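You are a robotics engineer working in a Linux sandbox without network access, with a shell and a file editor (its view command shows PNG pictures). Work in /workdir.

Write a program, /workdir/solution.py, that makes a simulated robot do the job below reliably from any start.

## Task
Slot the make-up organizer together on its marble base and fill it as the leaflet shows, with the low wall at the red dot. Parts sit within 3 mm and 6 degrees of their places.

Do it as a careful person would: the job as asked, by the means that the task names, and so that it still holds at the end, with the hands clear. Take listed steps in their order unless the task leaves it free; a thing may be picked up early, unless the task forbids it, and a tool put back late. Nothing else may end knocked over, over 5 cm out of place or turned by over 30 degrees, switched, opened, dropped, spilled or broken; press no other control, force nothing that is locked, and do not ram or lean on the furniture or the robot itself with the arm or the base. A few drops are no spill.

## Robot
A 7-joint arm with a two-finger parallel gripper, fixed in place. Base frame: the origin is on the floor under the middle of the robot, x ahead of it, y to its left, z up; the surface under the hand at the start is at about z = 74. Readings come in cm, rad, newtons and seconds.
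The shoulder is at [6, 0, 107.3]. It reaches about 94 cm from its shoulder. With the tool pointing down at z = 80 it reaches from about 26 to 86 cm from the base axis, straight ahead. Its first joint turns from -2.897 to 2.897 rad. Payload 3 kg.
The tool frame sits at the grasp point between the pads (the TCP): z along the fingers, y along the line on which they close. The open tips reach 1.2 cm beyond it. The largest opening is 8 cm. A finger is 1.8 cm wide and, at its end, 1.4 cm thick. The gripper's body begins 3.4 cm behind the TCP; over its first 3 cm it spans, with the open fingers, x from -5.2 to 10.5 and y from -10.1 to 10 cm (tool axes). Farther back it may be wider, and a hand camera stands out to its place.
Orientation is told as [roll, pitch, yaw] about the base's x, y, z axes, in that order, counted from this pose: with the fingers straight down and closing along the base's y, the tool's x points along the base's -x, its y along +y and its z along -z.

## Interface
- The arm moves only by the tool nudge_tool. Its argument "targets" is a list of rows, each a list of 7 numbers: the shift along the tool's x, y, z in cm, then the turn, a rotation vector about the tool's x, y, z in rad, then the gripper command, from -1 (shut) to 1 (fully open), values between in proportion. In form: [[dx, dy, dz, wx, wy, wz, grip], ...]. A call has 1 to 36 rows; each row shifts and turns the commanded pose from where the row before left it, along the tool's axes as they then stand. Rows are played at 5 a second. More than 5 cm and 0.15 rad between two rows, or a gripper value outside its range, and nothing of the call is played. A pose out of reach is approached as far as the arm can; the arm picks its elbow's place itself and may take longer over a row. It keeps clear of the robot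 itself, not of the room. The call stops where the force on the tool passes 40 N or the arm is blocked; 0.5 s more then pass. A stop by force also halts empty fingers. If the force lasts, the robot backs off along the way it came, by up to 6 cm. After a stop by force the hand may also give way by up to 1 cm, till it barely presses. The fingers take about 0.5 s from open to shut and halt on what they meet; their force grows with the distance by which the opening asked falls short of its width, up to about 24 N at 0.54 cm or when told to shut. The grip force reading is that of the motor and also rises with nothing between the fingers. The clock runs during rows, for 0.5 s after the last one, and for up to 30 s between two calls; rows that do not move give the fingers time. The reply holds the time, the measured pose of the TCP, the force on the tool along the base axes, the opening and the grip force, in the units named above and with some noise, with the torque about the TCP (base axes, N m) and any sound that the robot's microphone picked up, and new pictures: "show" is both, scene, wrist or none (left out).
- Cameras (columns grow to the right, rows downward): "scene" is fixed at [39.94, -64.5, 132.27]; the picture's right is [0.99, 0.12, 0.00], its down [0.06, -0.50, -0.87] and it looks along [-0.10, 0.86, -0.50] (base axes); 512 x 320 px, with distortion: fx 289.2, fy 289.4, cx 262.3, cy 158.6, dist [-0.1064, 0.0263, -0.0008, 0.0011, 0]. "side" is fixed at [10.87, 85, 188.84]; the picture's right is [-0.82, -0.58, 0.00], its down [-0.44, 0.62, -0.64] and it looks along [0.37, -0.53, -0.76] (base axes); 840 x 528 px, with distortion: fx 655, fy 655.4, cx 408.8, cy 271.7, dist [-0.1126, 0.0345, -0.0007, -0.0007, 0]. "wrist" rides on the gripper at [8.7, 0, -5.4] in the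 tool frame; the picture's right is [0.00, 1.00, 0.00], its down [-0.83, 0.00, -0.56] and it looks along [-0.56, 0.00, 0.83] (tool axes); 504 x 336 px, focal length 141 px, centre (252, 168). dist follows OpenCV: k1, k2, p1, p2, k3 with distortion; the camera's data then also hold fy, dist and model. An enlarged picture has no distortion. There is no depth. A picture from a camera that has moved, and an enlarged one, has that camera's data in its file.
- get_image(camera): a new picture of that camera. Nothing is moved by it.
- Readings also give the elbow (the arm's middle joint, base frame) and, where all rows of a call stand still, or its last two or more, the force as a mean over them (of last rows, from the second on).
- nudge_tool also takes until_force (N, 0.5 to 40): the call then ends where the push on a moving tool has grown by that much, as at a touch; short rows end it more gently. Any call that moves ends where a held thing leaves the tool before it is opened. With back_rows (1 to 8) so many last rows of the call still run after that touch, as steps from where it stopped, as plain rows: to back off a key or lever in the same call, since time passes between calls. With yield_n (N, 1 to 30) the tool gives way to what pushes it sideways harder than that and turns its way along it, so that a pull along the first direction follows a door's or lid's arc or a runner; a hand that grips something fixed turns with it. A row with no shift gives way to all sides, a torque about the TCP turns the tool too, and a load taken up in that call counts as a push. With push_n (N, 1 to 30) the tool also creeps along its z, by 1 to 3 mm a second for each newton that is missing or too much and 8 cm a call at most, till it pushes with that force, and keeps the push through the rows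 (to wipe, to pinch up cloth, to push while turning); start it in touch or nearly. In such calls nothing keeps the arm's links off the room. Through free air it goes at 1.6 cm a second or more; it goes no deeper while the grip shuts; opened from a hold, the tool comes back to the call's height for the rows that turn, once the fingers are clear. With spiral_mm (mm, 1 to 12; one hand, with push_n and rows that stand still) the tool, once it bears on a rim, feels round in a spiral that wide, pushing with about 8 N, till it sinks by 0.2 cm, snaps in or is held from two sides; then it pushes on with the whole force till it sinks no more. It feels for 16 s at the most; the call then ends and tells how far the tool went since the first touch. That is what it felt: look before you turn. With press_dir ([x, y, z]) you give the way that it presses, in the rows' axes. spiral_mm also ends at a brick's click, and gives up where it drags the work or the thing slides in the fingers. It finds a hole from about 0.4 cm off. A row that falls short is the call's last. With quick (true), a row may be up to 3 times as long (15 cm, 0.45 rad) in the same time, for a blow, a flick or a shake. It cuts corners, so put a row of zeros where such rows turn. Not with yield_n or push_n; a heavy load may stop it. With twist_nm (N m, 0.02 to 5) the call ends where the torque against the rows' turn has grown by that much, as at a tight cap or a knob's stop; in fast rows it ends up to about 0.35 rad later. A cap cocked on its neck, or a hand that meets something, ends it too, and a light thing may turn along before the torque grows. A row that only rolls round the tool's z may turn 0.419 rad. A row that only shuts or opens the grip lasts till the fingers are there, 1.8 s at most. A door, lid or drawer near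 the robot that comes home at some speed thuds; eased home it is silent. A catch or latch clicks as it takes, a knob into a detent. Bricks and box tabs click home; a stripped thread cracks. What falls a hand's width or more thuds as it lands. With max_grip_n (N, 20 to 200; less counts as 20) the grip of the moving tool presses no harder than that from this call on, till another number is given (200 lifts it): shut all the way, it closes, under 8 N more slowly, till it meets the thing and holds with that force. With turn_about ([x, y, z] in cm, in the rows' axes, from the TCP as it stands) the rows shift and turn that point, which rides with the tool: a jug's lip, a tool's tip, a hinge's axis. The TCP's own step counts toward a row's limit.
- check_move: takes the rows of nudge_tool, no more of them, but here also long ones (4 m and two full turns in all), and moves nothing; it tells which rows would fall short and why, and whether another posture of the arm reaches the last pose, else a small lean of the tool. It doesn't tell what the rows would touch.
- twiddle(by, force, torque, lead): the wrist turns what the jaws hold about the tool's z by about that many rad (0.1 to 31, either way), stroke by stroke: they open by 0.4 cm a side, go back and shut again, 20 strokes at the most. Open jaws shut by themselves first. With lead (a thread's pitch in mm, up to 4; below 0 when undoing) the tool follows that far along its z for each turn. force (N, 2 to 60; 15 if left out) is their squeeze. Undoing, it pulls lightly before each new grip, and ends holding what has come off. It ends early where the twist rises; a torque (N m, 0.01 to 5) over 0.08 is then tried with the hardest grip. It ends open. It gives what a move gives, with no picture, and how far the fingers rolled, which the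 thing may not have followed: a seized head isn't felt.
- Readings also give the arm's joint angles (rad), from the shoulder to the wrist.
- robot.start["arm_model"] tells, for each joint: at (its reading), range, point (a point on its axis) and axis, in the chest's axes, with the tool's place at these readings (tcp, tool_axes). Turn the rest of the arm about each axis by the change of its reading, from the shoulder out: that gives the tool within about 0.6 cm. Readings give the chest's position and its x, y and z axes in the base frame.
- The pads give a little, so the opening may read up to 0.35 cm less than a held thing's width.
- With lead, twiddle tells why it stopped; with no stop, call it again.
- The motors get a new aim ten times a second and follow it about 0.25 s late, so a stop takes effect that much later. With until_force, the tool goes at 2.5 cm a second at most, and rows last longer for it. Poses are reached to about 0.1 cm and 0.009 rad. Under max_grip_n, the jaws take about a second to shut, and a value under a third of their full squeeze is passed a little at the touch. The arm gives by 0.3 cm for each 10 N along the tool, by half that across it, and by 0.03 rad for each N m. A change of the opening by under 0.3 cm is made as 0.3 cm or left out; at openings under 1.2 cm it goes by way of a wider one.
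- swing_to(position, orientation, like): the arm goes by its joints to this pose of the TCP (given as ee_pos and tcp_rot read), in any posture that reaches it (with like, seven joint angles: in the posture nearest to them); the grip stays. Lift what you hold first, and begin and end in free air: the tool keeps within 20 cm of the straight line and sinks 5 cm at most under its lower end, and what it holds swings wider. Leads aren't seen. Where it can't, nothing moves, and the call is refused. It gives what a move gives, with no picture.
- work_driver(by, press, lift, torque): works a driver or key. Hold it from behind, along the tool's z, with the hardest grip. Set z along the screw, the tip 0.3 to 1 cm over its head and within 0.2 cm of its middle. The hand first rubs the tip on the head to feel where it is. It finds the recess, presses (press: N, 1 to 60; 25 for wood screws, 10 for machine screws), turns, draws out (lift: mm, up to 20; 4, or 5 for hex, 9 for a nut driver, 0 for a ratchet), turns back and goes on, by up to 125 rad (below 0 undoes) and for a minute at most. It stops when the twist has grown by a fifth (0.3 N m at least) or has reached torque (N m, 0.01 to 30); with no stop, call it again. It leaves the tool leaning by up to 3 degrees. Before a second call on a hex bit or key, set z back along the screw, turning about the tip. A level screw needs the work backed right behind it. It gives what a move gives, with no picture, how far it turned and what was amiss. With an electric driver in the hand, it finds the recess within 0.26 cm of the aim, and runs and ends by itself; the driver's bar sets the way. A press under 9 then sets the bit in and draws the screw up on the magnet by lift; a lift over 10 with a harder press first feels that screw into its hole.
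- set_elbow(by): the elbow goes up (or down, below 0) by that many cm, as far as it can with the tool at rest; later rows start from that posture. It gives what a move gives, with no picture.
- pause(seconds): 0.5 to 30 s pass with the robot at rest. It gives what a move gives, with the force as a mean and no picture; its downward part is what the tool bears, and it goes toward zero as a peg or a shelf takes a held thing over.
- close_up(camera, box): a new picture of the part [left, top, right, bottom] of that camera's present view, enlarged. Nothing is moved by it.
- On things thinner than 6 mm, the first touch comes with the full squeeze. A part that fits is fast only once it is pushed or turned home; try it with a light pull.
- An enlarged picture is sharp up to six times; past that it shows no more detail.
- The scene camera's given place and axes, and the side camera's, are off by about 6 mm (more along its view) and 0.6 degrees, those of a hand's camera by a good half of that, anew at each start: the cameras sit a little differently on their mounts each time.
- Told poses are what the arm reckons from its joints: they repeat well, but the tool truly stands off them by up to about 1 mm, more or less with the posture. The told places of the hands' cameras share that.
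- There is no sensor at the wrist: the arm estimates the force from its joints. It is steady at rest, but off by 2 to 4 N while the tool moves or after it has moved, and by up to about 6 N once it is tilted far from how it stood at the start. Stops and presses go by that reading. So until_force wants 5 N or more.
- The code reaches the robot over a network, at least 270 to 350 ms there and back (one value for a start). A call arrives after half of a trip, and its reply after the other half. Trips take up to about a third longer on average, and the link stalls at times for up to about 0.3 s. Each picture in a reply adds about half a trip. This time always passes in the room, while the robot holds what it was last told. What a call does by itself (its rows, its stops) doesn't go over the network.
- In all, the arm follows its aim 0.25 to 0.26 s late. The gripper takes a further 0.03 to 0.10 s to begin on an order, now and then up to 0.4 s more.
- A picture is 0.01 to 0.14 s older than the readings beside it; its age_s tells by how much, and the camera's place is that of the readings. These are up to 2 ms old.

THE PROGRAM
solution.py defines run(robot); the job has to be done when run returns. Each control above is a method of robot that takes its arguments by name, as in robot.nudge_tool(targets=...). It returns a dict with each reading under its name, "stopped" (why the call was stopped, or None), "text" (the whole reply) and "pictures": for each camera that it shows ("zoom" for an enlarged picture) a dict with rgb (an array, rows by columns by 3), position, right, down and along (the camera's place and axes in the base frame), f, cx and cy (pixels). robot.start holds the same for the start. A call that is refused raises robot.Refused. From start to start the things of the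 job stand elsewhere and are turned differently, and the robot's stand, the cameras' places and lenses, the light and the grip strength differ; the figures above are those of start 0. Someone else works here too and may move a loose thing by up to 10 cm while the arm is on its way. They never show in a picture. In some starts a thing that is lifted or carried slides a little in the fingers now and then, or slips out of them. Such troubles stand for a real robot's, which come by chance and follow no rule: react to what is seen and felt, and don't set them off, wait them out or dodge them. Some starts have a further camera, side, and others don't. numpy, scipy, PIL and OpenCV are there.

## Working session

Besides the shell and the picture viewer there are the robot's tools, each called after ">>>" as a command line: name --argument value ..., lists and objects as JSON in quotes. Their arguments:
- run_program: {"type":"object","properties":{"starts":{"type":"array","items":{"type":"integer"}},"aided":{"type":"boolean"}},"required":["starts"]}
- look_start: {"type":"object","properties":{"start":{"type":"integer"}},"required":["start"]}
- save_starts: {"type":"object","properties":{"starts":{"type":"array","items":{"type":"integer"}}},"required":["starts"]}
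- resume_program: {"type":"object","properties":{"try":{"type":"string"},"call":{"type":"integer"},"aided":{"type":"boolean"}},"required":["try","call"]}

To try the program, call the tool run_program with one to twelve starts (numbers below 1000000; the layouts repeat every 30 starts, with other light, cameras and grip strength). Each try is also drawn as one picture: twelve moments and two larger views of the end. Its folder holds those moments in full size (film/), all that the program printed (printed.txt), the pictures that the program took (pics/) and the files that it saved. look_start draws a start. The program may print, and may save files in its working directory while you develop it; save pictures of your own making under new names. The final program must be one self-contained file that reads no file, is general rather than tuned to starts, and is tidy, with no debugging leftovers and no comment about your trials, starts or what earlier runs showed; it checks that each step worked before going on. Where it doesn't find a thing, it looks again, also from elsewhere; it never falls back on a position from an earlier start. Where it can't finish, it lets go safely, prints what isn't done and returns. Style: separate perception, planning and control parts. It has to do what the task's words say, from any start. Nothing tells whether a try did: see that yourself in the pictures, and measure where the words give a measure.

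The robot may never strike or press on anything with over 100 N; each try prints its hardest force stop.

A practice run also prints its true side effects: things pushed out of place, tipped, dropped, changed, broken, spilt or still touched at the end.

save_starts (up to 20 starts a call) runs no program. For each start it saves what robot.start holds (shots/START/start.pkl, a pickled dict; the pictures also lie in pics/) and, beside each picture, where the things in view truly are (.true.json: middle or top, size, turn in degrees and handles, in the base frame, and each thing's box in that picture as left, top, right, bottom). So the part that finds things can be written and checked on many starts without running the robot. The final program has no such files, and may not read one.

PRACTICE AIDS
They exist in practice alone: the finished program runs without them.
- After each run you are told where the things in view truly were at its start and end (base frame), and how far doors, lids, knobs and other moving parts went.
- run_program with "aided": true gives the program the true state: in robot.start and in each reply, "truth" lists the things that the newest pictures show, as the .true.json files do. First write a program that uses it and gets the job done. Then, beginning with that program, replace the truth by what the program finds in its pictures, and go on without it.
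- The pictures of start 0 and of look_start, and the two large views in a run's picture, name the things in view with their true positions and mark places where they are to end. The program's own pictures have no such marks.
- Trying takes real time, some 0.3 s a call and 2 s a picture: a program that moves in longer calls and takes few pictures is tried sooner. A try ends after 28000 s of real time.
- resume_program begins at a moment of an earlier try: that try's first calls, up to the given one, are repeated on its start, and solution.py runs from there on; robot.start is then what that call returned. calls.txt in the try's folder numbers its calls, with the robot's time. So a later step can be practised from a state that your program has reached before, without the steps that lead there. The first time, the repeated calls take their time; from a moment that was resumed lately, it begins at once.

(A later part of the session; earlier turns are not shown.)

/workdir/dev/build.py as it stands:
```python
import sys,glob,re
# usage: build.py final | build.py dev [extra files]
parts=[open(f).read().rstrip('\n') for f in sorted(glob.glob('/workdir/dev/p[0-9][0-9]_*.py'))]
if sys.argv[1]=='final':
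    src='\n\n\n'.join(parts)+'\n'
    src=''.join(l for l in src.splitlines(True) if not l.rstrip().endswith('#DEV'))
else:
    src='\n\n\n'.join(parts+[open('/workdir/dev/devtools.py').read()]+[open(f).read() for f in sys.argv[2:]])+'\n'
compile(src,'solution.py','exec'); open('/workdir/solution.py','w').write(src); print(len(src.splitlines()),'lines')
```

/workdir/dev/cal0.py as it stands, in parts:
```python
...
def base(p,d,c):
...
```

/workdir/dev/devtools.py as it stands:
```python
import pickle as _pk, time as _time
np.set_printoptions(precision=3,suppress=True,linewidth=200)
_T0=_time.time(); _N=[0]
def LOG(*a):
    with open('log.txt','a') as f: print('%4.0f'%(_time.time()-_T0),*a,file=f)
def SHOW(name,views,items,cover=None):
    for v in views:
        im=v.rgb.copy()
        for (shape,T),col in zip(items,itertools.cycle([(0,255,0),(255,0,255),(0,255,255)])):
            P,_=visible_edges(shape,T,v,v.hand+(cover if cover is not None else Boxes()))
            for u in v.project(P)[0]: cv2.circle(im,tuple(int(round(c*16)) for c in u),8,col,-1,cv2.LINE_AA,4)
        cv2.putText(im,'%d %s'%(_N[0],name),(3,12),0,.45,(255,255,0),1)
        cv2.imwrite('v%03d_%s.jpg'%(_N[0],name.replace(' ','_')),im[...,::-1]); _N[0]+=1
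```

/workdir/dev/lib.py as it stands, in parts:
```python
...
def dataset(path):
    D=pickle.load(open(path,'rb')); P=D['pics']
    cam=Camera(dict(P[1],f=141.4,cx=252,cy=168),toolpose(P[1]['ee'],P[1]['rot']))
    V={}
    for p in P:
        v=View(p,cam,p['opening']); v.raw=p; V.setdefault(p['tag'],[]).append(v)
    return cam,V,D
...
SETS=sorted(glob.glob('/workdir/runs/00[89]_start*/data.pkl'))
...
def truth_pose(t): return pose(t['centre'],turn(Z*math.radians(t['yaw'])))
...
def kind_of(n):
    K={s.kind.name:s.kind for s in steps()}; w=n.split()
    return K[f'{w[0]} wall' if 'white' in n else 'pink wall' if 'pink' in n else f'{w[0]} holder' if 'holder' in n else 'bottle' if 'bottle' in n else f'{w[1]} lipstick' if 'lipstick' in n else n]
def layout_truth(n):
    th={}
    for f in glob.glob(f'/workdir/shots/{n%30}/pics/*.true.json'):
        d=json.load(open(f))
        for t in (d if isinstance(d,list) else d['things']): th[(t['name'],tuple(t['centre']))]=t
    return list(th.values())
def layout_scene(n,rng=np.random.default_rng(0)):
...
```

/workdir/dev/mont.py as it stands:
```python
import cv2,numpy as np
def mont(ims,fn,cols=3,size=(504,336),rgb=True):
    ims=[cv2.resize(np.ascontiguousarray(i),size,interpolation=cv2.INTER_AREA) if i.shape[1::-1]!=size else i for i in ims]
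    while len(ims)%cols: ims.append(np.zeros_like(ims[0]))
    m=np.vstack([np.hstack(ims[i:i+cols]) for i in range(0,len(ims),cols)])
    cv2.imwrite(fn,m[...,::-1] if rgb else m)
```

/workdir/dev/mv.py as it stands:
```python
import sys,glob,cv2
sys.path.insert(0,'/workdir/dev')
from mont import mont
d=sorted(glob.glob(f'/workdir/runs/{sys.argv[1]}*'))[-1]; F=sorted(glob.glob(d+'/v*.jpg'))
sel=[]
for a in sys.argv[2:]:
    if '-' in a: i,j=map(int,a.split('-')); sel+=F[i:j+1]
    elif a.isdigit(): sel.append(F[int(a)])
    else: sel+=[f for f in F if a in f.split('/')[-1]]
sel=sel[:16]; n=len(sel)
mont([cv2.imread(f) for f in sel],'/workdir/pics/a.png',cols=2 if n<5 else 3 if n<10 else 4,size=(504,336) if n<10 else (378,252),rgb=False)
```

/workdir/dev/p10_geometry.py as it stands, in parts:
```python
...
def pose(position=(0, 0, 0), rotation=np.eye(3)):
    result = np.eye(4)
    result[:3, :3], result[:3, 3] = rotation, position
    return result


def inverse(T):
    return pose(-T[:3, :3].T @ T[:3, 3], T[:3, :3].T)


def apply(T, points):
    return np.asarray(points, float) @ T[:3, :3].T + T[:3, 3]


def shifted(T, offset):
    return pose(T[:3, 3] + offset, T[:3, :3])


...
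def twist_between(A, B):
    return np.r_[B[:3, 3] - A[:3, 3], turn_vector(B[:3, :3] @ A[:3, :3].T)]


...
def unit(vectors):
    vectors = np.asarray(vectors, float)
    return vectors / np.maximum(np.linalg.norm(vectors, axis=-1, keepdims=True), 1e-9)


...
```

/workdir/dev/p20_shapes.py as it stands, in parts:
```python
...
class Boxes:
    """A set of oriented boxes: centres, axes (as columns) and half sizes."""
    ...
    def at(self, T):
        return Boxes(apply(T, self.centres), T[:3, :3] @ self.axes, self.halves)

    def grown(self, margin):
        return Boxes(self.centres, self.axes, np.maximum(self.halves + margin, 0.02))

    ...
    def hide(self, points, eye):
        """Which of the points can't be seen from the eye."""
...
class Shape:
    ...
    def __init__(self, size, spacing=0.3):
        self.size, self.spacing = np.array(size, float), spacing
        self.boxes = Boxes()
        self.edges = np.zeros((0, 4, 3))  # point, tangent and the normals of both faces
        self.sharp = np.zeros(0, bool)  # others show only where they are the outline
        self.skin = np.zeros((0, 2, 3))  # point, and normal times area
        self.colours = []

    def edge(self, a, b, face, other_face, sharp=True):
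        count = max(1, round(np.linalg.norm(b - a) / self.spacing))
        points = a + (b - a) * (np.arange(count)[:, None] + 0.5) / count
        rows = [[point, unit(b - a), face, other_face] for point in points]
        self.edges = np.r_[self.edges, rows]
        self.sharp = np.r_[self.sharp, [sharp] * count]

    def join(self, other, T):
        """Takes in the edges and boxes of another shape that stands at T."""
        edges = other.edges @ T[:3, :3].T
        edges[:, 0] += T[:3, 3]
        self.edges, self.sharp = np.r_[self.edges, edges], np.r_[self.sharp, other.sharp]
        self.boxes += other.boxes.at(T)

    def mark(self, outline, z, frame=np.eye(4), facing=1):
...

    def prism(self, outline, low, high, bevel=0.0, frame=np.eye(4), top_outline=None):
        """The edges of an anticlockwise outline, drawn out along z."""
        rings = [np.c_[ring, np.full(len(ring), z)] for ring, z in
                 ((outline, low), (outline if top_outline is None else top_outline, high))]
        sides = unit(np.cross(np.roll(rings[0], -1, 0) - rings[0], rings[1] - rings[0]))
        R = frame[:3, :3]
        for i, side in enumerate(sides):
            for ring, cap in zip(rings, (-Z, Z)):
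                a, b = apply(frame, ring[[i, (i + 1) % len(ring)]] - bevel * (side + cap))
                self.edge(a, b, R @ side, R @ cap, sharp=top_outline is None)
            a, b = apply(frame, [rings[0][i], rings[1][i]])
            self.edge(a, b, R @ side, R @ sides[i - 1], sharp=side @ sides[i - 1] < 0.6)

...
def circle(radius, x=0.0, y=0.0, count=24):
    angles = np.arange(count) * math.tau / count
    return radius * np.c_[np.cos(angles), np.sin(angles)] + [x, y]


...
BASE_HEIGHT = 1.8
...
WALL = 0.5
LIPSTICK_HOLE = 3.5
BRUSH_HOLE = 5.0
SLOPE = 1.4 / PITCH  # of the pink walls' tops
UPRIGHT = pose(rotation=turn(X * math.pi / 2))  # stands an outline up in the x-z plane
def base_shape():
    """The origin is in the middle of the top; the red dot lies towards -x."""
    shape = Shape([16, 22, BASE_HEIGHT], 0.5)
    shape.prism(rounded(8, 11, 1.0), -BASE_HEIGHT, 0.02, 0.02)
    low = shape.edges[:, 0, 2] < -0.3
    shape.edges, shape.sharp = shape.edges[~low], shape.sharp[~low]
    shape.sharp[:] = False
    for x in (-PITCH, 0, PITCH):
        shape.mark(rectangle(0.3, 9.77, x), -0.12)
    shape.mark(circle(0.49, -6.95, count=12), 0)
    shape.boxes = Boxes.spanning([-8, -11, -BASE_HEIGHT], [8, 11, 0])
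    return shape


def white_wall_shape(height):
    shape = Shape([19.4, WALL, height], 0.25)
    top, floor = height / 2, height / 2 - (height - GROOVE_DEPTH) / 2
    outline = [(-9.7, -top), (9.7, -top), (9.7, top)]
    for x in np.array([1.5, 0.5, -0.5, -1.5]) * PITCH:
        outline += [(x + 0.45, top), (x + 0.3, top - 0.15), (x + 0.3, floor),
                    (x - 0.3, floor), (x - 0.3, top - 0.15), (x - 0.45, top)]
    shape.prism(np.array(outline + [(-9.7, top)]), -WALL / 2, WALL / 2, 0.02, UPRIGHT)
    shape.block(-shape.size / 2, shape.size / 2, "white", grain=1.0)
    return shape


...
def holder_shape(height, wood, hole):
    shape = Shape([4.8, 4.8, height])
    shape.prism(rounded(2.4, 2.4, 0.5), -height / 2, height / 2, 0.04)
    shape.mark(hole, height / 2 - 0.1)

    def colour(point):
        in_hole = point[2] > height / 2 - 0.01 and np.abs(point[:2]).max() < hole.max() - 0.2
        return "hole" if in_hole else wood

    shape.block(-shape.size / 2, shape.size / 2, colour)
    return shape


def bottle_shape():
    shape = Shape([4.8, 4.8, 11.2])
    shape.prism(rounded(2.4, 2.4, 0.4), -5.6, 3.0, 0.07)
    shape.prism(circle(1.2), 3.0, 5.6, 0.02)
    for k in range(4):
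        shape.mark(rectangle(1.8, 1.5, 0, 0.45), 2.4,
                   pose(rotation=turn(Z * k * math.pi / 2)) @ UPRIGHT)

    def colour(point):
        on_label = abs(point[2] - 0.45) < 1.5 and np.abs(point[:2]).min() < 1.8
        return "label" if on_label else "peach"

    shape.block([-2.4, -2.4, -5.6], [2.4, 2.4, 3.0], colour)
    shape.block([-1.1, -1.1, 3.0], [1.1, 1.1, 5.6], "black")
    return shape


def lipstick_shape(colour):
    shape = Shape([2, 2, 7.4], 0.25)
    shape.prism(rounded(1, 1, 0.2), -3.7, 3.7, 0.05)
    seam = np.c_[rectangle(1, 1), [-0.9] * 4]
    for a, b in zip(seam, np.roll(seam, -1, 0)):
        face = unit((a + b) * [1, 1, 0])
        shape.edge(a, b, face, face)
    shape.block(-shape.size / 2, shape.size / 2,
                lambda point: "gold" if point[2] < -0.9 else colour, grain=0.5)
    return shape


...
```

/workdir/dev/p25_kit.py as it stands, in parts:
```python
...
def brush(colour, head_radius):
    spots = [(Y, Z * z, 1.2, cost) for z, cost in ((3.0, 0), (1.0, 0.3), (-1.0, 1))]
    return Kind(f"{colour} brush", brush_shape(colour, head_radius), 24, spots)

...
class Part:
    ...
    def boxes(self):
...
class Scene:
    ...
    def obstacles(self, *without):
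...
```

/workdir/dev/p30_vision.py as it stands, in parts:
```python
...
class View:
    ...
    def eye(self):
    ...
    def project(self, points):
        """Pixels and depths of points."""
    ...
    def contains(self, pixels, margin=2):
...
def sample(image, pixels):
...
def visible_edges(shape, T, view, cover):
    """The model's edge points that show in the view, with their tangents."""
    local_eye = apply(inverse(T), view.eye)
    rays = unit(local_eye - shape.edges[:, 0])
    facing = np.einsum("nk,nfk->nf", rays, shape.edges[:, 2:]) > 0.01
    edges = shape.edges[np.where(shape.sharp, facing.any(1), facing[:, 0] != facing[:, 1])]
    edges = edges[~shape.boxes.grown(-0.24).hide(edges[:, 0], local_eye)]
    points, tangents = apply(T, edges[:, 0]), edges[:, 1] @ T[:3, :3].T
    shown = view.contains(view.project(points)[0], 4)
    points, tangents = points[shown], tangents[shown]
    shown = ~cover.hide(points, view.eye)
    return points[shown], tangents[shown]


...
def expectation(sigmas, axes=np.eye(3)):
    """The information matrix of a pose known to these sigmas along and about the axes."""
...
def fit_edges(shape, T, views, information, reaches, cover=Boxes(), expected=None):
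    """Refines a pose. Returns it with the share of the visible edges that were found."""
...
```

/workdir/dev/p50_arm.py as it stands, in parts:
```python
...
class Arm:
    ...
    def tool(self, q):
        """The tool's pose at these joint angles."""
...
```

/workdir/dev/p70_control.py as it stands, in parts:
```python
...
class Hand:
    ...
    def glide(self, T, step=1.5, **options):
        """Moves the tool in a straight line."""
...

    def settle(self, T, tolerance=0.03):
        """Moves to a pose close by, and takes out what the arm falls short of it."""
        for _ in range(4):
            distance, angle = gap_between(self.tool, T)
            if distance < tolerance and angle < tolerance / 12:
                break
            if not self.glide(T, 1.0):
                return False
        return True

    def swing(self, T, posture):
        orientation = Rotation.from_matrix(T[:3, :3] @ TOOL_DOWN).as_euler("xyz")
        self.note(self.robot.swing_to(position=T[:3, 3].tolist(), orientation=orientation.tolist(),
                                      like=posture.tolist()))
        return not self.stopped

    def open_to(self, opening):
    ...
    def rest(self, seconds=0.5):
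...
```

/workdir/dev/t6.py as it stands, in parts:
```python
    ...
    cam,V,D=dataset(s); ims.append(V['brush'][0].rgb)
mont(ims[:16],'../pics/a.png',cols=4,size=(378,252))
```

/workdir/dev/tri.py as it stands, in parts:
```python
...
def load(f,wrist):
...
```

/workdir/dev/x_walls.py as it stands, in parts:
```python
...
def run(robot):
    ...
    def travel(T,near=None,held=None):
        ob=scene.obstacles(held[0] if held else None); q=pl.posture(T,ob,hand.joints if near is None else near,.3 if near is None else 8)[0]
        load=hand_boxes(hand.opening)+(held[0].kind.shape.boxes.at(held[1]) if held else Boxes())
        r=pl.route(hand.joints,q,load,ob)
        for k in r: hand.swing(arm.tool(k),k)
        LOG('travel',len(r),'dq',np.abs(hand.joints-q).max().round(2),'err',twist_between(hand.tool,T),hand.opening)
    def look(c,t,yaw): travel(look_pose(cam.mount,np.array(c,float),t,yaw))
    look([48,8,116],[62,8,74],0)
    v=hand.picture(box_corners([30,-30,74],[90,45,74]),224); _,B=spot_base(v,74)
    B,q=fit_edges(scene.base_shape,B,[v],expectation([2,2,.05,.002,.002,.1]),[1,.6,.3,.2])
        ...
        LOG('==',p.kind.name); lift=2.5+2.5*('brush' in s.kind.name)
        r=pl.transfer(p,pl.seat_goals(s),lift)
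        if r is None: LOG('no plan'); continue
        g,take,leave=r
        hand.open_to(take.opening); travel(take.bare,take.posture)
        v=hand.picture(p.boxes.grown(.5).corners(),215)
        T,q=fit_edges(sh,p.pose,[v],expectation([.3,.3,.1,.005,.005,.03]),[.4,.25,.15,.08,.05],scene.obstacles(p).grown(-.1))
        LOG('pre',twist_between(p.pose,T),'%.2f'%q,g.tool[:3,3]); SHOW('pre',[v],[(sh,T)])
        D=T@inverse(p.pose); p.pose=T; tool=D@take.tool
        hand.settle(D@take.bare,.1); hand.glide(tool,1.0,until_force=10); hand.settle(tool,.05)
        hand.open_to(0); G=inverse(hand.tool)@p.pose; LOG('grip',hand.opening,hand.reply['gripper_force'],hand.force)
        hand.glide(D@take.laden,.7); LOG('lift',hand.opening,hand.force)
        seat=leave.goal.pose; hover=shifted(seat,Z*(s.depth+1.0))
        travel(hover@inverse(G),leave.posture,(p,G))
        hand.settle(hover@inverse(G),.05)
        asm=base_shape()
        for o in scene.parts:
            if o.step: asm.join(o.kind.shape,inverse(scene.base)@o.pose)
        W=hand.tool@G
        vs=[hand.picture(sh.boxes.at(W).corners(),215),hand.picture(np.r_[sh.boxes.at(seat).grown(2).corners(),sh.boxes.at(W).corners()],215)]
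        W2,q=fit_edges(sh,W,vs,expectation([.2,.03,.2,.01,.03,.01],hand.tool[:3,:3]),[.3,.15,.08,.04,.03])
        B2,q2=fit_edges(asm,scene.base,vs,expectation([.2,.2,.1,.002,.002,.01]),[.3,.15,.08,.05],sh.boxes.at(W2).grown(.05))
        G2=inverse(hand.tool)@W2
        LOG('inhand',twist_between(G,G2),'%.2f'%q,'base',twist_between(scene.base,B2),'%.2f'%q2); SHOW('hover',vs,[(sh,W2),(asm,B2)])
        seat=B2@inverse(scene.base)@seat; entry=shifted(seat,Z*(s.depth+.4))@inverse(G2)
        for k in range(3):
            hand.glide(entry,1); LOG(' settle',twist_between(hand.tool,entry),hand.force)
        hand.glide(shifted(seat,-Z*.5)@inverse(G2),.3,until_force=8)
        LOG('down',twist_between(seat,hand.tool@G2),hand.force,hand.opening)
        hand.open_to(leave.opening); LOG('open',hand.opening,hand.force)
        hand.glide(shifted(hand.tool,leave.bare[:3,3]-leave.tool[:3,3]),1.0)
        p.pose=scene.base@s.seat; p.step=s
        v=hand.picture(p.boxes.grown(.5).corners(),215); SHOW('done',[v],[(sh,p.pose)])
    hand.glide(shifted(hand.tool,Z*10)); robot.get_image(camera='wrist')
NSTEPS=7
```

```bash
cd /workdir/dev; python3 - <<'E'
s=open('p70_control.py').read()
a=s.index('    def settle('); b=s.index('    def swing(')
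s=s[:a]+'''    def shift(self, offset, step=1.5, **options):
        return self.glide(shifted(self.tool, offset), step, **options)

    def settle(self, T):
        """Goes as near to a pose close by as the arm's steps of 1 mm and half a degree allow."""
        for attempt in range(7):
            miss = twist_between(self.tool, T)
            if attempt < 4 and np.abs(miss[3:]).max() > 0.0058:
                moved = self.glide(T, 1.0)
            elif np.abs(miss[:3]).max() > 0.058:
                moved = self.shift(np.round(miss[:3], 1) * (np.abs(miss[:3]) > 0.058), 1.0)
            else:
                break
            if not moved:
                return False
        LOG('  settled', attempt, twist_between(self.tool, T))  #DEV
        return True

'''+s[b:]
open('p70_control.py','w').write(s)
s=open('p20_shapes.py').read()
s=s.replace("count = max(1, round(np.linalg.norm(b - a) / self.spacing))","length = np.linalg.norm(b - a)\n        count = max(3 if sharp and length > 0.45 else 1, round(length / self.spacing))")
open('p20_shapes.py','w').write(s)
s=open('x_walls.py').read()
s=s.replace("for k in r: hand.swing(arm.tool(k),k)","""for k in r:
            try: hand.swing(arm.tool(k),k)
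            except robot.Refused:
                LOG('REFUSED',hand.joints,k,hand.tool[:3,3],arm.tool(k)[:3,3]); q0=hand.joints
                for f in (.25,.5,.75,1): m=q0+f*(k-q0); hand.swing(arm.tool(m),m)""")
s=s.replace("LOG('travel',len(r),'dq',np.abs(hand.joints-q).max().round(2),'err',twist_between(hand.tool,T),hand.opening)","LOG('  travel',[arm.tool(k)[:3,3].round() for k in r]) if len(r)>1 else 0; hand.rest()")
s=s.replace("        D=T@inverse(p.pose);","        if 'white' in sh.colours or 'pink' in sh.colours: T[1:3,3]=p.pose[1:3,3]+[.07,-.08]\n        D=T@inverse(p.pose);")
s=s.replace("hand.settle(D@take.bare,.1); hand.glide(tool,1.0,until_force=10); hand.settle(tool,.05)","hand.glide(tool,1.0,until_force=10); hand.settle(tool)")
s=s.replace("hand.settle(hover@inverse(G),.05)","")
a=s.index("        for k in range(3):\n            hand.glide(entry"); b=s.index("        hand.open_to(leave.opening)")
s=s[:a]+'''        hand.glide(entry); hand.settle(entry); hand.rest(); f0=hand.force
        goal=shifted(seat,Z*leave.goal.drop); out=[]
        for dz in [s.depth*.5,leave.goal.drop+.3]+([] if leave.goal.drop else [.1,-.1,-.3,-.5,-.7,-.9,-1.1,-1.3]):
            dd=seat[2,3]+dz-(hand.tool@G2)[2,3]
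            ok=hand.shift(Z*dd,.3,until_force=15); hand.rest(); f=hand.force-f0; out.append(f"{twist_between(seat,hand.tool@G2)[:3].round(2)}{f.round(1)}")
            if not ok or f[2]>4: break
        LOG('down',*out)
'''+s[b:]
s=s.replace("if o.step: asm.join","if o.step and o is not host: asm.join").replace("        asm=base_shape()\n","        asm=base_shape(); host=None\n")
s=s.replace("seat=B2@inverse(scene.base)@seat;","""seat=B2@inverse(scene.base)@seat
        if s.seat[2,3]-s.kind.height/2>.5:
            host=min([o for o in scene.parts if o.step],key=lambda o:np.linalg.norm(o.pose[:2,3]-seat[:2,3]))
            H,q=fit_edges(host.kind.shape,host.pose,vs,expectation([.2,.2,.05,.003,.003,.03]),[.3,.15,.08,.05],sh.boxes.at(W2).grown(.05)+scene.obstacles(p,host).grown(-.1))
            LOG('host',twist_between(host.pose,H),'%.2f'%q); seat=H@inverse(host.pose)@leave.goal.pose; SHOW('host',vs[1:],[(sh,W2),(host.kind.shape,H)])
       """)
s=s.replace("NSTEPS=7","NSTEPS=18").replace("LOG('lift',hand.opening,hand.force)","").replace("; LOG('open',hand.opening,hand.force)","")
open('x_walls.py','w').write(s)
E
python3 build.py dev x_walls.py
```

```text
1229 lines
```

>>> run_program --starts '[8]' --aided true

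```text
start 8: the program ran to its end; ended at 825 s after 511 calls; force stops 0; side effects: organ brush yellow is still touched; picture: runs/012_start8/film.png
truly, at the start (base frame, cm): low white wall middle [68.9, 32.0, 77.0], turned -90.0 degrees; medium white wall middle [73.1, 32.0, 77.7], turned -90.0 degrees; tall white wall middle [77.3, 32.0, 78.4], turned -90.0 degrees; sloped pink wall middle [64.7, 32.0, 78.2], turned -90.0 degrees; sloped pink wall middle [60.5, 32.0, 78.2], turned -90.0 degrees; sloped pink wall middle [56.3, 32.0, 78.2], turned -90.0 degrees; sloped pink wall middle [52.1, 32.0, 78.2], turned -90.0 degrees; dark brush holder middle [76.9, -8.3, 78.5], turned 103.0 degrees; dark brush holder middle [69.6, -31.0, 78.5], turned 152.0 degrees; square foundation bottle middle [58.8, -40.4, 79.6], turned -57.0 degrees; pale lipstick holder middle [50.4, -24.5, 77.5], turned 40.0 degrees; pale lipstick holder middle [45.0, -3.3, 76.7], turned -34.0 degrees; pale lipstick holder middle [70.4, -20.2, 77.5], turned 80.0 degrees; square red lipstick middle [65.2, -18.4, 78.5], turned 1.0 degrees; square orange lipstick middle [44.6, 16.2, 77.7], turned -107.0 degrees; square purple lipstick middle [63.4, -24.8, 78.5], turned -100.0 degrees
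truly, at the end (base frame, cm): low white wall middle [58.1, 5.9, 77.7], turned 90.0 degrees; medium white wall middle [63.7, 6.0, 78.4], turned 90.0 degrees; tall white wall middle [69.2, 6.0, 79.1], turned 90.0 degrees; sloped pink wall middle [63.7, 14.3, 79.7], turned 0.0 degrees; sloped pink wall middle [63.7, 8.7, 79.7], turned 0.0 degrees; sloped pink wall middle [63.7, 3.2, 79.7], turned 0.0 degrees; sloped pink wall middle [63.7, -2.2, 79.7], turned 0.0 degrees; dark brush holder middle [66.5, 0.5, 80.3], turned 179.0 degrees; dark brush holder middle [66.5, 11.4, 80.3], turned 0.0 degrees; square foundation bottle middle [66.6, 6.1, 82.2], turned 90.0 degrees; pale lipstick holder middle [61.1, 0.5, 79.3], turned 0.0 degrees; pale lipstick holder middle [37.6, 1.8, 76.7], turned -30.0 degrees; pale lipstick holder middle [60.6, 6.0, 81.2], turned -180.0 degrees; square red lipstick middle [60.3, 12.3, 79.9], turned 167.0 degrees; square orange lipstick middle [55.0, 9.6, 78.1], turned 102.0 degrees; square purple lipstick middle [61.1, 0.4, 82.7], turned 180.0 degrees
```

```bash
cd /workdir; grep -v -e settled -e "pre \[" runs/012_start8/log.txt | cut -c1-330
```

```text
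  19 base [63.643  6.115 76.503] 0.9050611162642385 [-0.105 -0.458  0.045  0.007  0.004  0.004]
  20 == tall wall
  26 grip 0.47 36.4 [-0.3  1.7  0.3]
  32   travel [array([77., 32., 89.]), array([63.,  6., 89.]), array([69.,  6., 83.])]
  35 inhand [ 0.269 -0.016 -0.175 -0.009  0.003 -0.004] 0.65 base [ 0.027 -0.012 -0.053 -0.002 -0.001 -0.001] 0.87
  47 down [-0.03  0.07  0.46][ 0.3 -0.4  0.7] [-0.    0.    0.29][-0.1  0.1  1.2] [0.01 0.07 0.21][ 0.1 -0.3  3.7] [0.05 0.06 0.21][-1.9 -0.2 10.9]
  51 == medium wall
  58 grip 0.45 36.4 [-1.4  2.1 -1. ]
  64   travel [array([73., 32., 92.]), array([64.,  6., 92.]), array([64.,  6., 82.])]
  67 inhand [ 0.246 -0.022 -0.152 -0.006  0.007 -0.011] 0.68 base [ 0.003  0.01  -0.034 -0.001 -0.    -0.001] 0.77
  83 down [-0.02 -0.01  0.43][0.6 2.4 1.1] [-0.02 -0.01  0.31][0.1 0.4 0.7] [-0.01 -0.01  0.21][-0.1 -0.9  3.6] [-0.   -0.02  0.21][-0.5  0.   9.6]
  86 == low wall
  95   travel [array([63., 29., 87.]), array([69., 32., 86.])]
 100 grip 0.43 35.1 [-1.2  1.4  0.8]
 106   travel [array([69., 32., 91.]), array([58.,  6., 91.]), array([58.,  6., 81.])]
 110 inhand [ 0.179 -0.035 -0.166 -0.008  0.005 -0.009] 0.68 base [-0.071 -0.017 -0.012  0.002  0.002 -0.004] 0.80
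 119 down [ 0.04 -0.03  0.51][ 1.3 -1.5  2.7] [ 0.04 -0.03  0.5 ][0.5 0.4 7.1]
 122 == pink wall
 128 grip 0.45 36.5 [-0.8  1.   0.9]
 134   travel [array([52., 30., 93.]), array([66., -2., 93.]), array([66., -2., 87.])]
 138 inhand [-0.013 -0.015 -0.207 -0.001  0.019 -0.005] 0.57 base [-0.079 -0.114  0.072  0.002 -0.    -0.002] 0.73
 154 down [0.06 0.02 2.92][-0.2  1.2  0.4] [ 0.02 -0.05  0.35][0.7 1.7 1.8] [ 0.02 -0.03  0.25][1.4 1.6 4.8]
 158 == pink wall
 160   travel [array([56., 30., 88.]), array([56., 30., 86.])]
 164 grip 0.45 36.2 [0.7 1.  1.6]
 170   travel [array([56., 30., 90.]), array([60.,  3., 90.]), array([66.,  3., 87.])]
 173 inhand [ 0.053 -0.022 -0.191 -0.004  0.019 -0.003] 0.55 base [-0.012 -0.103  0.027  0.003  0.002  0.001] 0.67
 191 down [-0.02  0.02  2.82][-0.3 -0.2  1.5] [-0.06 -0.02  0.33][-1.5  0.3  1.2] [-0.05  0.    0.24][-0.8  0.2  4. ] [-0.01 -0.01  0.16][-2.   0.5  8.6]
 194 == pink wall
 197   travel [array([55., 27., 87.]), array([60., 30., 86.])]
 200 grip 0.45 36.0 [-0.2  1.8  0.7]
 206   travel [array([60., 30., 90.]), array([60.,  8., 90.]), array([66.,  9., 87.])]
 210 inhand [ 0.066 -0.019 -0.202 -0.001  0.02  -0.003] 0.54 base [ 0.047 -0.04   0.038  0.003  0.002  0.002] 0.62
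 227 down [-0.03  0.01  2.86][-0.1 -1.4  0.3] [-0.08  0.    0.33][ 0.3 -1.1  0.9] [-0.09  0.03  0.26][ 0.4 -1.1  4.2]
 229 == pink wall
 234 grip 0.45 35.9 [2.5 0.7 0.4]
 240   travel [array([65., 30., 90.]), array([66., 14., 90.]), array([66., 14., 87.])]
 243 inhand [-0.034 -0.025 -0.202 -0.004  0.019  0.001] 0.57 base [ 0.069 -0.015  0.003 -0.002  0.002 -0.001] 0.60
 256 down [ 0.08 -0.08  2.89][-0.1 -0.1  0.8] [ 0.04 -0.04  0.29][-4.8  0.6  2.5] [ 0.08 -0.04  0.21][-4.2 -0.7  4.7]
 260 == dark holder
 263   travel [array([66., 14., 92.]), array([ 64., -29.,  92.]), array([ 69., -32.,  89.])]
 267 grip 4.75 36.1 [0.  0.5 1.2]
 273   travel [array([ 64., -29.,  96.]), array([66., 12., 96.]), array([66., 12., 90.])]
 276 inhand [ 0.09  -0.041  0.015  0.007 -0.009 -0.006] 0.93 base [ 0.208  0.047 -0.033 -0.002  0.004  0.   ] 0.64
 290 down [-0.08 -0.05  2.85][-0.5 -0.1 -0.4] [-0.05 -0.01  0.29][-0.6 -1.2 -0.1] [-0.04  0.01  0.23][-1.3 -1.4  3.2] [-0.02  0.01  0.23][-4.1 -2.1  9.1]
 295 == dark holder
 302 grip 4.77 35.5 [-0.4  1.8  0.2]
 308   travel [array([77., -8., 93.]), array([66.,  1., 93.]), array([66.,  1., 90.])]
 312 inhand [-0.003 -0.096  0.09  -0.012  0.007 -0.007] 0.87 base [ 0.25   0.01   0.063 -0.003  0.    -0.002] 0.62
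 332 down [ 0.   -0.    2.92][ 1.6 -0.6 -1. ] [-0.02  0.03  0.28][ 1.5  0.  -0.6] [0.   0.05 0.09][ 1.6 -0.1 -0.4] [ 0.    0.04 -0.09][ 1.6 -0.2 -0.2] [ 0.    0.03 -0.09][0.1 0.  3.8] [ 0.02  0.03 -0.09][-3.1 -0.1 11.7]
 337 == bottle
 342 grip 4.75 36.2 [0.  1.4 1.4]
 348   travel [array([ 59., -40.,  95.]), array([60.,  6., 95.]), array([66.,  6., 92.])]
 352 inhand [ 0.128 -0.03  -0.07  -0.008  0.    -0.002] 0.93 base [ 0.15   0.066  0.024 -0.002  0.001  0.001] 0.65
 363 down [-0.04 -0.03  2.94][-0.7 -0.5  0. ] [-0.08 -0.04  0.4 ][-1.5  0.1  0.6] [-0.07 -0.04  0.05][-0.6  0.1  1.2] [-0.09 -0.01  0.04][-0.8 -1.2  5.6]
 366 == pale holder
 372   travel [array([46., -4., 92.]), array([46., -4., 86.])]
 375 grip 0.0 25.1 [-0.4  0.4  0.5]
 378   travel [array([45., -3., 87.]), array([55., 10., 87.]), array([61., 12., 87.])]
 381 inhand [ 0.08  -0.006 -0.01   0.001  0.004 -0.001] 0.02 base [ 0.147  0.07  -0.046 -0.004  0.002 -0.001] 0.57
 384 down [0.01 0.03 2.16][0.6 0.1 0.8] [ 0.02 -0.01  0.96][ 0.7 -0.2  1. ]
 387 == pale holder
 390   travel [array([ 46., -23.,  89.]), array([ 51., -25.,  87.])]
 396 grip 4.73 36.1 [0.4 1.2 0. ]
 400   travel [array([ 51., -24.,  87.]), array([55.,  0., 87.]), array([61.,  1., 87.])]
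 404 inhand [ 0.041 -0.071  0.008 -0.001 -0.001 -0.011] 0.64 base [ 0.18  -0.095  0.056  0.     0.002 -0.002] 0.64
 408 stopped stopped in row 7: the force on the tool changed by as much as was asked; the commanded pose now lies on the row's line, as far along as the tool got [-0.4  0.9  0.9]
 409 down [ 0.07 -0.08  3.78][ 0.7 -1.2  1.7]
 413 == pale holder
 422 grip 4.73 36.0 [-1.2  1.5  2. ]
 426   travel [array([ 70., -20.,  93.]), array([55.,  5., 93.]), array([61.,  6., 87.])]
 429 inhand [-0.154  0.034  0.068 -0.003 -0.     0.004] 0.97 base [ 0.136 -0.119  0.126 -0.    -0.     0.004] 0.47
 435 stopped stopped in row 6: the force on the tool changed by as much as was asked; the commanded pose now lies on the row's line, as far along as the tool got [-1.5  1.1  1.4]
 436 down [-0.01 -0.02  4.38][0.2 1.  1.3]
 441 == red lipstick
 445 grip 1.95 35.7 [-0.8  1.3  1.5]
 451   travel [array([ 59., -17.,  93.]), array([55., 11., 93.]), array([61., 12., 90.])]
 454 inhand [-0.034 -0.146  0.096 -0.005  0.03  -0.011] 0.96 base [ 0.099  0.099 -0.004 -0.001 -0.001  0.005] 0.45
 455 host [-0.05  -0.108  0.003  0.    -0.     0.012] 0.35
 470 down [-0.    0.    1.68][0.6 0.9 1.2] [0.05 0.03 0.33][-0.1 -0.1  0.9] [0.03 0.04 0.12][-0.3  0.1  1.1] [ 0.02  0.03 -0.13][-0.5  0.2  1. ] [ 0.02  0.04 -0.3 ][-0.6  0.2  1.1] [ 0.03  0.04 -0.5 ][-0.3  0.5  1.4] [ 0.03  0.03 -0.64][-0.6  0.2  1.6] [ 0.02  0.05 -0.94][-0.2  0.3  2. ] [ 0.02  0.06 -1.17][-0.4  0.2  1.5] [ 0.0
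 473 == orange lipstick
 479 grip 1.95 35.7 [-0.9  0.7  0.5]
 486   travel [array([45., 16., 89.]), array([61.,  6., 89.])]
 491 inhand [ 0.167  0.    -0.014 -0.013  0.011  0.   ] 0.41 base [ 0.062  0.004 -0.005 -0.001  0.003 -0.   ] 0.25
 491 host [-0.031 -0.02   0.     0.    -0.    -0.003] 0.09
 499 stopped stopped in row 8: the held thing left the tool; the commanded pose is now the measured one [-0.6  0.3  0.6]
 500 down [-0.11 -0.11  1.56][-1.  -2.8 -2.9]
 502 == purple lipstick
 508 grip 1.95 35.9 [-0.6  1.   1.1]
 513   travel [array([ 64., -25.,  89.]), array([55.,  1., 89.]), array([61.,  1., 89.])]
 517 inhand [ 0.12  -0.006 -0.182 -0.009  0.023 -0.001] 0.93 base [-0.017 -0.136  0.078  0.002  0.002 -0.001] 0.43
 517 host [ 0.033 -0.156  0.067  0.     0.001 -0.007] 0.71
 525 down [-0.03  0.03  1.74][ 0.9 -0.1  0.5] [0.03 0.04 0.55][ 0.2 -0.5  6.7]
 528 == teal brush
 531   travel [array([ 68., -29.,  92.]), array([ 73., -31.,  90.])]
 535 grip 1.2 35.8 [-2.4 -0.1  2.7]
 539   travel [array([ 71., -25., 102.]), array([ 66.,  11., 102.]), array([66., 11., 96.])]
 543 inhand [ 0.144 -0.018  0.099 -0.007 -0.023 -0.01 ] 0.41 base [ 0.117 -0.029  0.286  0.001 -0.001 -0.005] 0.46
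 543 host [0. 0. 0. 0. 0. 0.] 0.00
 555 down [0.   0.02 2.46][ 1.7 -0.3 -0.2] [-0.    0.01  0.66][0.3 0.3 7.9]
 560 == yellow brush
 566   travel [array([69., 16., 97.]), array([ 74., -26.,  97.]), array([ 74., -26.,  90.])]
 569 grip 1.23 36.1 [-2.6 -0.8  1.2]
 576 inhand [ 0.077 -0.021 -0.019 -0.009 -0.003 -0.012] 0.77 base [ 0.136 -0.108 -0.165 -0.001  0.006 -0.003] 0.44
 576 host [ 0.172 -0.08   0.003  0.     0.    -0.006] 0.81
 585 stopped stopped in row 8: the force on the tool changed by as much as was asked; the commanded pose now lies on the row's line, as far along as the tool got [-2.3  0.7  5.5]
 587 down [-0.   -0.06  2.49][-0.7  0.2 -0.3] [ 0.09 -0.07  1.26][-0.2  0.6  0.4]
 595 stopped stopped in row 3: the held thing left the tool; the commanded pose is now the measured one [-1.7  0.7  2.8]
```

```bash
cd /workdir; ls runs/012_start8/ | grep ^v | tr '\n' ' ' | cut -c300-900; python3 dev/mv.py 012 2 13 14 30 34 38 46 50 61
```

```text
021_hover.jpg v022_hover.jpg v023_done.jpg v024_pre.jpg v025_hover.jpg v026_hover.jpg v027_done.jpg v028_pre.jpg v029_hover.jpg v030_hover.jpg v031_done.jpg v032_pre.jpg v033_hover.jpg v034_hover.jpg v035_done.jpg v036_pre.jpg v037_hover.jpg v038_hover.jpg v039_done.jpg v040_pre.jpg v041_hover.jpg v042_hover.jpg v043_done.jpg v044_pre.jpg v045_hover.jpg v046_hover.jpg v047_done.jpg v048_pre.jpg v049_hover.jpg v050_hover.jpg v051_done.jpg v052_pre.jpg v053_hover.jpg v054_hover.jpg v055_host.jpg v056_done.jpg v057_pre.jpg v058_hover.jpg v059_hover.jpg v060_host.jpg v061_done.jpg v062_pre.jpg v063
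```

View /workdir/pics/a.png

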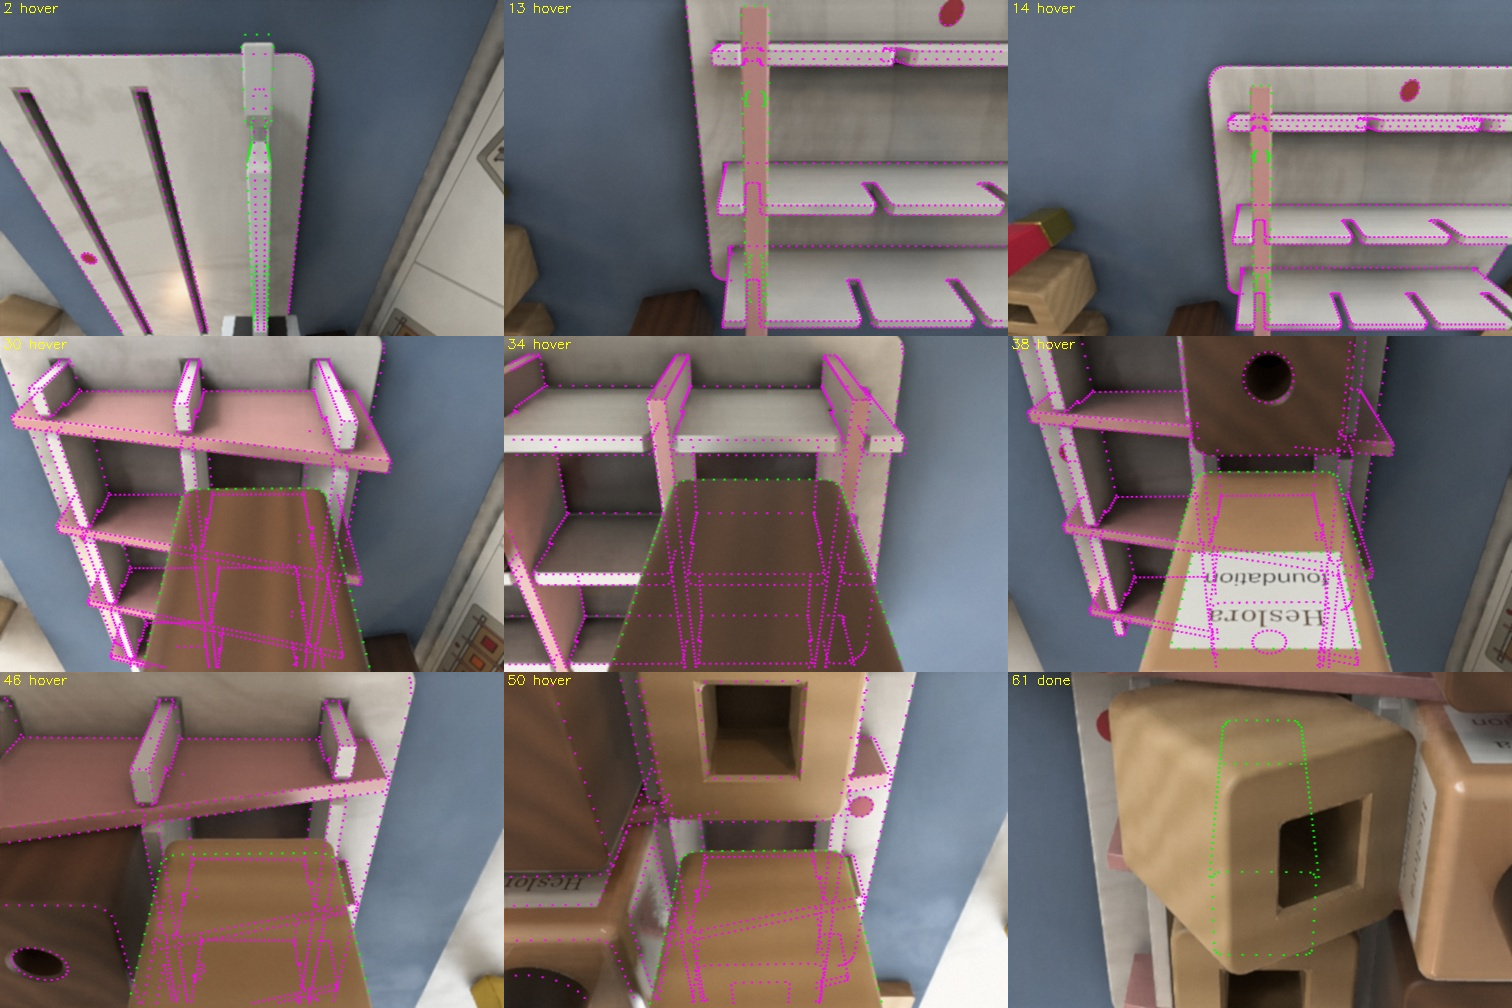

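```bash
cd /workdir/dev; export OMP_NUM_THREADS=1 OPENBLAS_NUM_THREADS=1
python3 - <<'E'
s=open('p20_shapes.py').read()
s=s.replace("LIPSTICK_HOLE = 3.5\nBRUSH_HOLE = 5.0","LIPSTICK_HOLE = 3.0\nBRUSH_HOLE = 4.5")
s=s.replace("""        self.sharp = np.zeros(0, bool)  # others show only where they are the outline
""","""        self.sharp = np.zeros(0, bool)  # others show only where they are the outline
        self.fillets = np.zeros(0)  # the radii by which the edges are rounded
""")
s=s.replace("def edge(self, a, b, face, other_face, sharp=True):","def edge(self, a, b, face, other_face, sharp=True, fillet=0.0):")
s=s.replace("""        self.sharp = np.r_[self.sharp, [sharp] * count]
""","""        self.sharp = np.r_[self.sharp, [sharp] * count]
        self.fillets = np.r_[self.fillets, [fillet] * count]

    def keep(self, chosen):
        self.edges, self.sharp, self.fillets = (
            values[chosen] for values in (self.edges, self.sharp, self.fillets))
""")
s=s.replace("        self.boxes += other.boxes.at(T)\n","        self.fillets = np.r_[self.fillets, other.fillets]\n        self.boxes += other.boxes.at(T)\n")
s=s.replace("def prism(self, outline, low, high, bevel=0.0,","def prism(self, outline, low, high, fillet=0.0,")
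s=s.replace("""ring[[i, (i + 1) % len(ring)]] - bevel * (side + cap))
                self.edge(a, b, R @ side, R @ cap, sharp=top_outline is None)""","""ring[[i, (i + 1) % len(ring)]])
                self.edge(a, b, R @ side, R @ cap, top_outline is None, fillet)""")
s=s.replace("""-BASE_HEIGHT, 0.02, 0.02)
    low = shape.edges[:, 0, 2] < -0.3
    shape.edges, shape.sharp = shape.edges[~low], shape.sharp[~low]
""","""-BASE_HEIGHT, 0, 0.05)
    shape.keep(shape.edges[:, 0, 2] > -0.1)
""")
s=s.replace("WALL / 2, 0.02, UPRIGHT","WALL / 2, 0.04, UPRIGHT").replace("height / 2, 0.04)","height / 2, 0.13)").replace("-5.6, 3.0, 0.07)","-5.6, 3.0, 0.25)").replace("3.0, 5.6, 0.02)","3.0, 5.6, 0.1)").replace("-3.7, 3.7, 0.05)","-3.7, 3.7, 0.16)")
open('p20_shapes.py','w').write(s)
s=open('p30_vision.py').read()
a=s.index("    edges = shape.edges[np.where("); b=s.index("    shown = view.contains(view.project(points)[0], 4)")
s=s[:a]+'''    outline = facing[:, 0] != facing[:, 1]
    shown = np.where(shape.sharp, facing.any(1), outline)
    points, tangents, face, other_face = np.moveaxis(shape.edges[shown], 1, 0)
    inward = -(face + other_face) / (1 + (face * other_face).sum(1, keepdims=True))
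    grazing = unit(np.cross(tangents, rays[shown]))
    grazing *= -np.sign((grazing * inward).sum(1, keepdims=True))
    outward = np.where(outline[shown, None], grazing, -unit(inward))
    points = points + shape.fillets[shown, None] * (inward + outward)
    shown = ~shape.boxes.grown(-0.24).hide(points, local_eye)
    points, tangents = apply(T, points[shown]), tangents[shown] @ T[:3, :3].T
'''+s[b:]
open('p30_vision.py','w').write(s)
E
cat > col0.py <<'E'
from lib import *
cal=pickle.load(open('cal.pkl','rb')); rng=np.random.default_rng(0); S=[]
for si,s in enumerate(SETS):
    cam,V,D=dataset(s); cam.error,B=cal[s]; n=int(s.split('start')[1].split('/')[0])
    sc=layout_scene(n); o=sc.base[:3,3]
    bad=[Part(kind_of(t['name']),truth_pose(t)) for t in layout_truth(n) if t['tilt']>2]
    good=[p for p in sc.parts if not any(np.allclose(p.pose[:3,3],b.pose[:3,3]) for b in bad)]
    badbox=sum((Boxes(b.pose[:3,3],np.eye(3),[b.kind.height/2+1]*3) for b in bad),Boxes())
    for vi,v in enumerate(V['survey']+V['close']+V['base']+V['over']+V['brush']):
        im=cv2.GaussianBlur(v.rgb,(0,0),.8).astype('f4')
        def add(name,P,cover,nz=None):
            uv,d=v.project(P); k=v.contains(uv)&(d>3); k[k]=~(cover+badbox+v.hand.grown(.3)).hide(P[k],v.eye)
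            if k.any():
                c=sample(im,uv[k][None])[0]; nm=np.array(name)[k] if not isinstance(name,str) else [name]*k.sum()
                for a,b in zip(nm,c): S.append((si,vi,a,*b))
        for p in good:
            sh=p.kind.shape; P=apply(p.pose,sh.skin[:,0]); N=unit(sh.skin[:,1])@p.pose[:3,:3].T
            k=((unit(v.eye-P)*N).sum(1)>.3)&(rng.random(len(P))<(.1 if 'wall' in p.kind.name else .5))
            add(np.array(sh.colours)[k],P[k]+N[k]*.05,sc.obstacles(p).grown(.15)+p.boxes.grown(-.02))
        allb=sum((p.boxes for p in sc.parts),Boxes()).grown(.4); F=sc.fixtures; bb=sc.base_shape.boxes.at(sc.base)
        R=lambda a,b,n: rng.uniform(o+a,o+b,(n,3))
        P=R([-38,-48,-2.6],[35,40,-2.6],300); P=P[P[:,1]>-42]
        add('table',P,allb+(F['mat']+F['leaflet']+F['stand']+F['rack']).grown(.5))
        add('mat',R([-14,-38,-1.8],[16,38,-1.8],150),allb+(bb+F['stand']+F['rack']).grown(.5))
        add('base',R([-7,-10,0],[7,10,0],30),allb); add('rack',R([-12,17,-.7],[15,36,-.7],60),allb); add('stand',R([11.6,-34.5,1.6],[14.2,-25.5,1.6],15),allb)
pickle.dump(S,open('colours.pkl','wb'))
E
python3 col0.py; cat > col1.py <<'E'
import pickle,numpy as np,cv2
S=pickle.load(open('colours.pkl','rb')); si=np.array([s[0] for s in S]); vi=np.array([s[1] for s in S]); nm=np.array([str(s[2]) for s in S]); C=np.array([s[3:] for s in S])
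L=np.log(C+8); F=np.c_[L[:,0]-L[:,1],L[:,1]-L[:,2],L.mean(1)]
for i in range(13):
    for n in ('base','table','mat'):
        k=(si==i)&(nm==n); m=np.array([np.median(F[k&(vi==j)],0) for j in np.unique(vi[k])]); print(n,np.median(m,0).round(2),m.std(0).round(2),end=' ')
    print()
    F[si==i,:2]-=np.median(F[(si==i)&(nm=='base')],0)[:2]
im=np.full((760,1500,3),255,np.uint8)
for n in np.unique(nm):
    k=np.flatnonzero(nm==n); print(n,len(k),np.median(F[k],0).round(2),((np.percentile(F[k],84,0)-np.percentile(F[k],16,0))/2).round(2))
P=lambda f:(int(350+f[0]*330),int(520-f[1]*330)); Q=lambda f:(int(1000+(f[0]+f[1])*220),int(1300-f[2]*230))
idx=np.concatenate([np.random.choice(np.flatnonzero(nm==n),900) for n in np.unique(nm)]); np.random.shuffle(idx)
cols={n:tuple(int(c) for c in cv2.cvtColor(np.uint8([[[(i*67)%180,255,140+110*(i%2)]]]),cv2.COLOR_HSV2BGR)[0,0]) for i,n in enumerate(np.unique(nm))}
for i in idx: cv2.circle(im,P(F[i]),1,cols[nm[i]],-1); cv2.circle(im,Q(F[i]),1,cols[nm[i]],-1)
for n in cols:
    for G in (P,Q): cv2.putText(im,n,G(np.median(F[nm==n],0)),0,.55,(0,0,0),2)
cv2.imwrite('../pics/a.png',im)
E
python3 col1.py
```

```text
base [0.09 0.14 4.91] [0.   0.01 0.05] table [0.08 0.14 4.93] [0.01 0.02 0.3 ] mat [-0.06 -0.04  4.35] [0.   0.01 0.09] 
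base [0.06 0.11 4.69] [0.   0.   0.09] table [0.06 0.12 5.  ] [0.02 0.02 0.34] mat [-0.09 -0.05  4.24] [0.02 0.01 0.25] 
base [0.08 0.1  5.32] [0.01 0.01 0.08] table [0.07 0.09 5.35] [0.02 0.02 0.15] mat [-0.07 -0.08  4.82] [0.01 0.01 0.1 ] 
base [0.08 0.13 5.35] [0.   0.   0.07] table [0.06 0.1  5.19] [0.01 0.02 0.18] mat [-0.07 -0.06  4.81] [0.01 0.01 0.17] 
base [0.02 0.06 4.97] [0.01 0.01 0.13] table [0.02 0.08 5.26] [0.01 0.01 0.33] mat [-0.12 -0.11  4.39] [0.01 0.01 0.18] 
base [-0.02  0.06  4.93] [0.   0.   0.06] table [-0.03  0.05  5.02] [0.01 0.02 0.22] mat [-0.18 -0.12  4.4 ] [0.01 0.02 0.15] 
base [0.02 0.07 5.2 ] [0.01 0.   0.05] table [0.02 0.07 5.2 ] [0.01 0.02 0.2 ] mat [-0.13 -0.11  4.59] [0.01 0.02 0.11] 
base [0.02 0.05 5.16] [0.   0.   0.04] table [0.02 0.04 5.13] [0.01 0.01 0.2 ] mat [-0.13 -0.14  4.58] [0.01 0.   0.07] 
base [0.12 0.11 5.03] [0.01 0.01 0.18] table [0.11 0.09 5.13] [0.02 0.03 0.28] mat [-0.03 -0.07  4.48] [0.01 0.01 0.24] 
base [0.03 0.09 5.05] [0.01 0.01 0.15] table [0.01 0.06 5.15] [0.02 0.03 0.16] mat [-0.12 -0.09  4.52] [0.01 0.01 0.12] 
base [0.07 0.11 5.37] [0.02 0.01 0.1 ] table [0.06 0.11 4.93] [0.02 0.03 0.2 ] mat [-0.06 -0.06  4.4 ] [0.01 0.01 0.16] 
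base [0.05 0.11 4.96] [0.01 0.01 0.13] table [0.05 0.09 5.01] [0.02 0.03 0.2 ] mat [-0.1  -0.08  4.39] [0.01 0.01 0.14] 
base [0.11 0.12 5.18] [0.01 0.01 0.06] table [0.1  0.12 5.21] [0.02 0.02 0.1 ] mat [-0.04 -0.05  4.68] [0.01 0.01 0.07] 
base 5111 [0.   0.   5.04] [0.01 0.01 0.29]
black 620 [0.08 0.04 4.02] [0.1  0.09 0.36]
dark 12151 [0.24 0.17 4.15] [0.06 0.06 0.3 ]
gold 3993 [0.09 0.42 4.25] [0.09 0.24 0.37]
hole 1627 [0.22 0.31 3.75] [0.06 0.08 0.58]
label 714 [ 0.   -0.01  5.23] [0.05 0.05 0.26]
mat 8525 [-0.15 -0.18  4.52] [0.02 0.02 0.28]
orange 2390 [0.52 0.36 4.75] [0.14 0.16 0.23]
pale 16940 [0.15 0.23 4.69] [0.04 0.06 0.3 ]
peach 2665 [0.19 0.17 4.72] [0.07 0.08 0.33]
pink 1322 [0.29 0.02 4.49] [0.04 0.05 0.41]
purple 2430 [ 0.38 -0.49  4.43] [0.14 0.18 0.28]
rack 1145 [0.19 0.24 4.26] [0.02 0.03 0.33]
red 3378 [ 0.95 -0.18  4.3 ] [0.32 0.13 0.28]
stand 1236 [0.18 0.27 4.55] [0.02 0.04 0.24]
table 7205 [-0.01 -0.01  5.17] [0.02 0.03 0.3 ]
teal 2608 [-0.35 -0.    4.46] [0.43 0.08 0.33]
white 1433 [0.02 0.01 4.66] [0.03 0.03 0.37]
yellow 3094 [0.16 0.72 4.6 ] [0.06 0.38 0.27]
```

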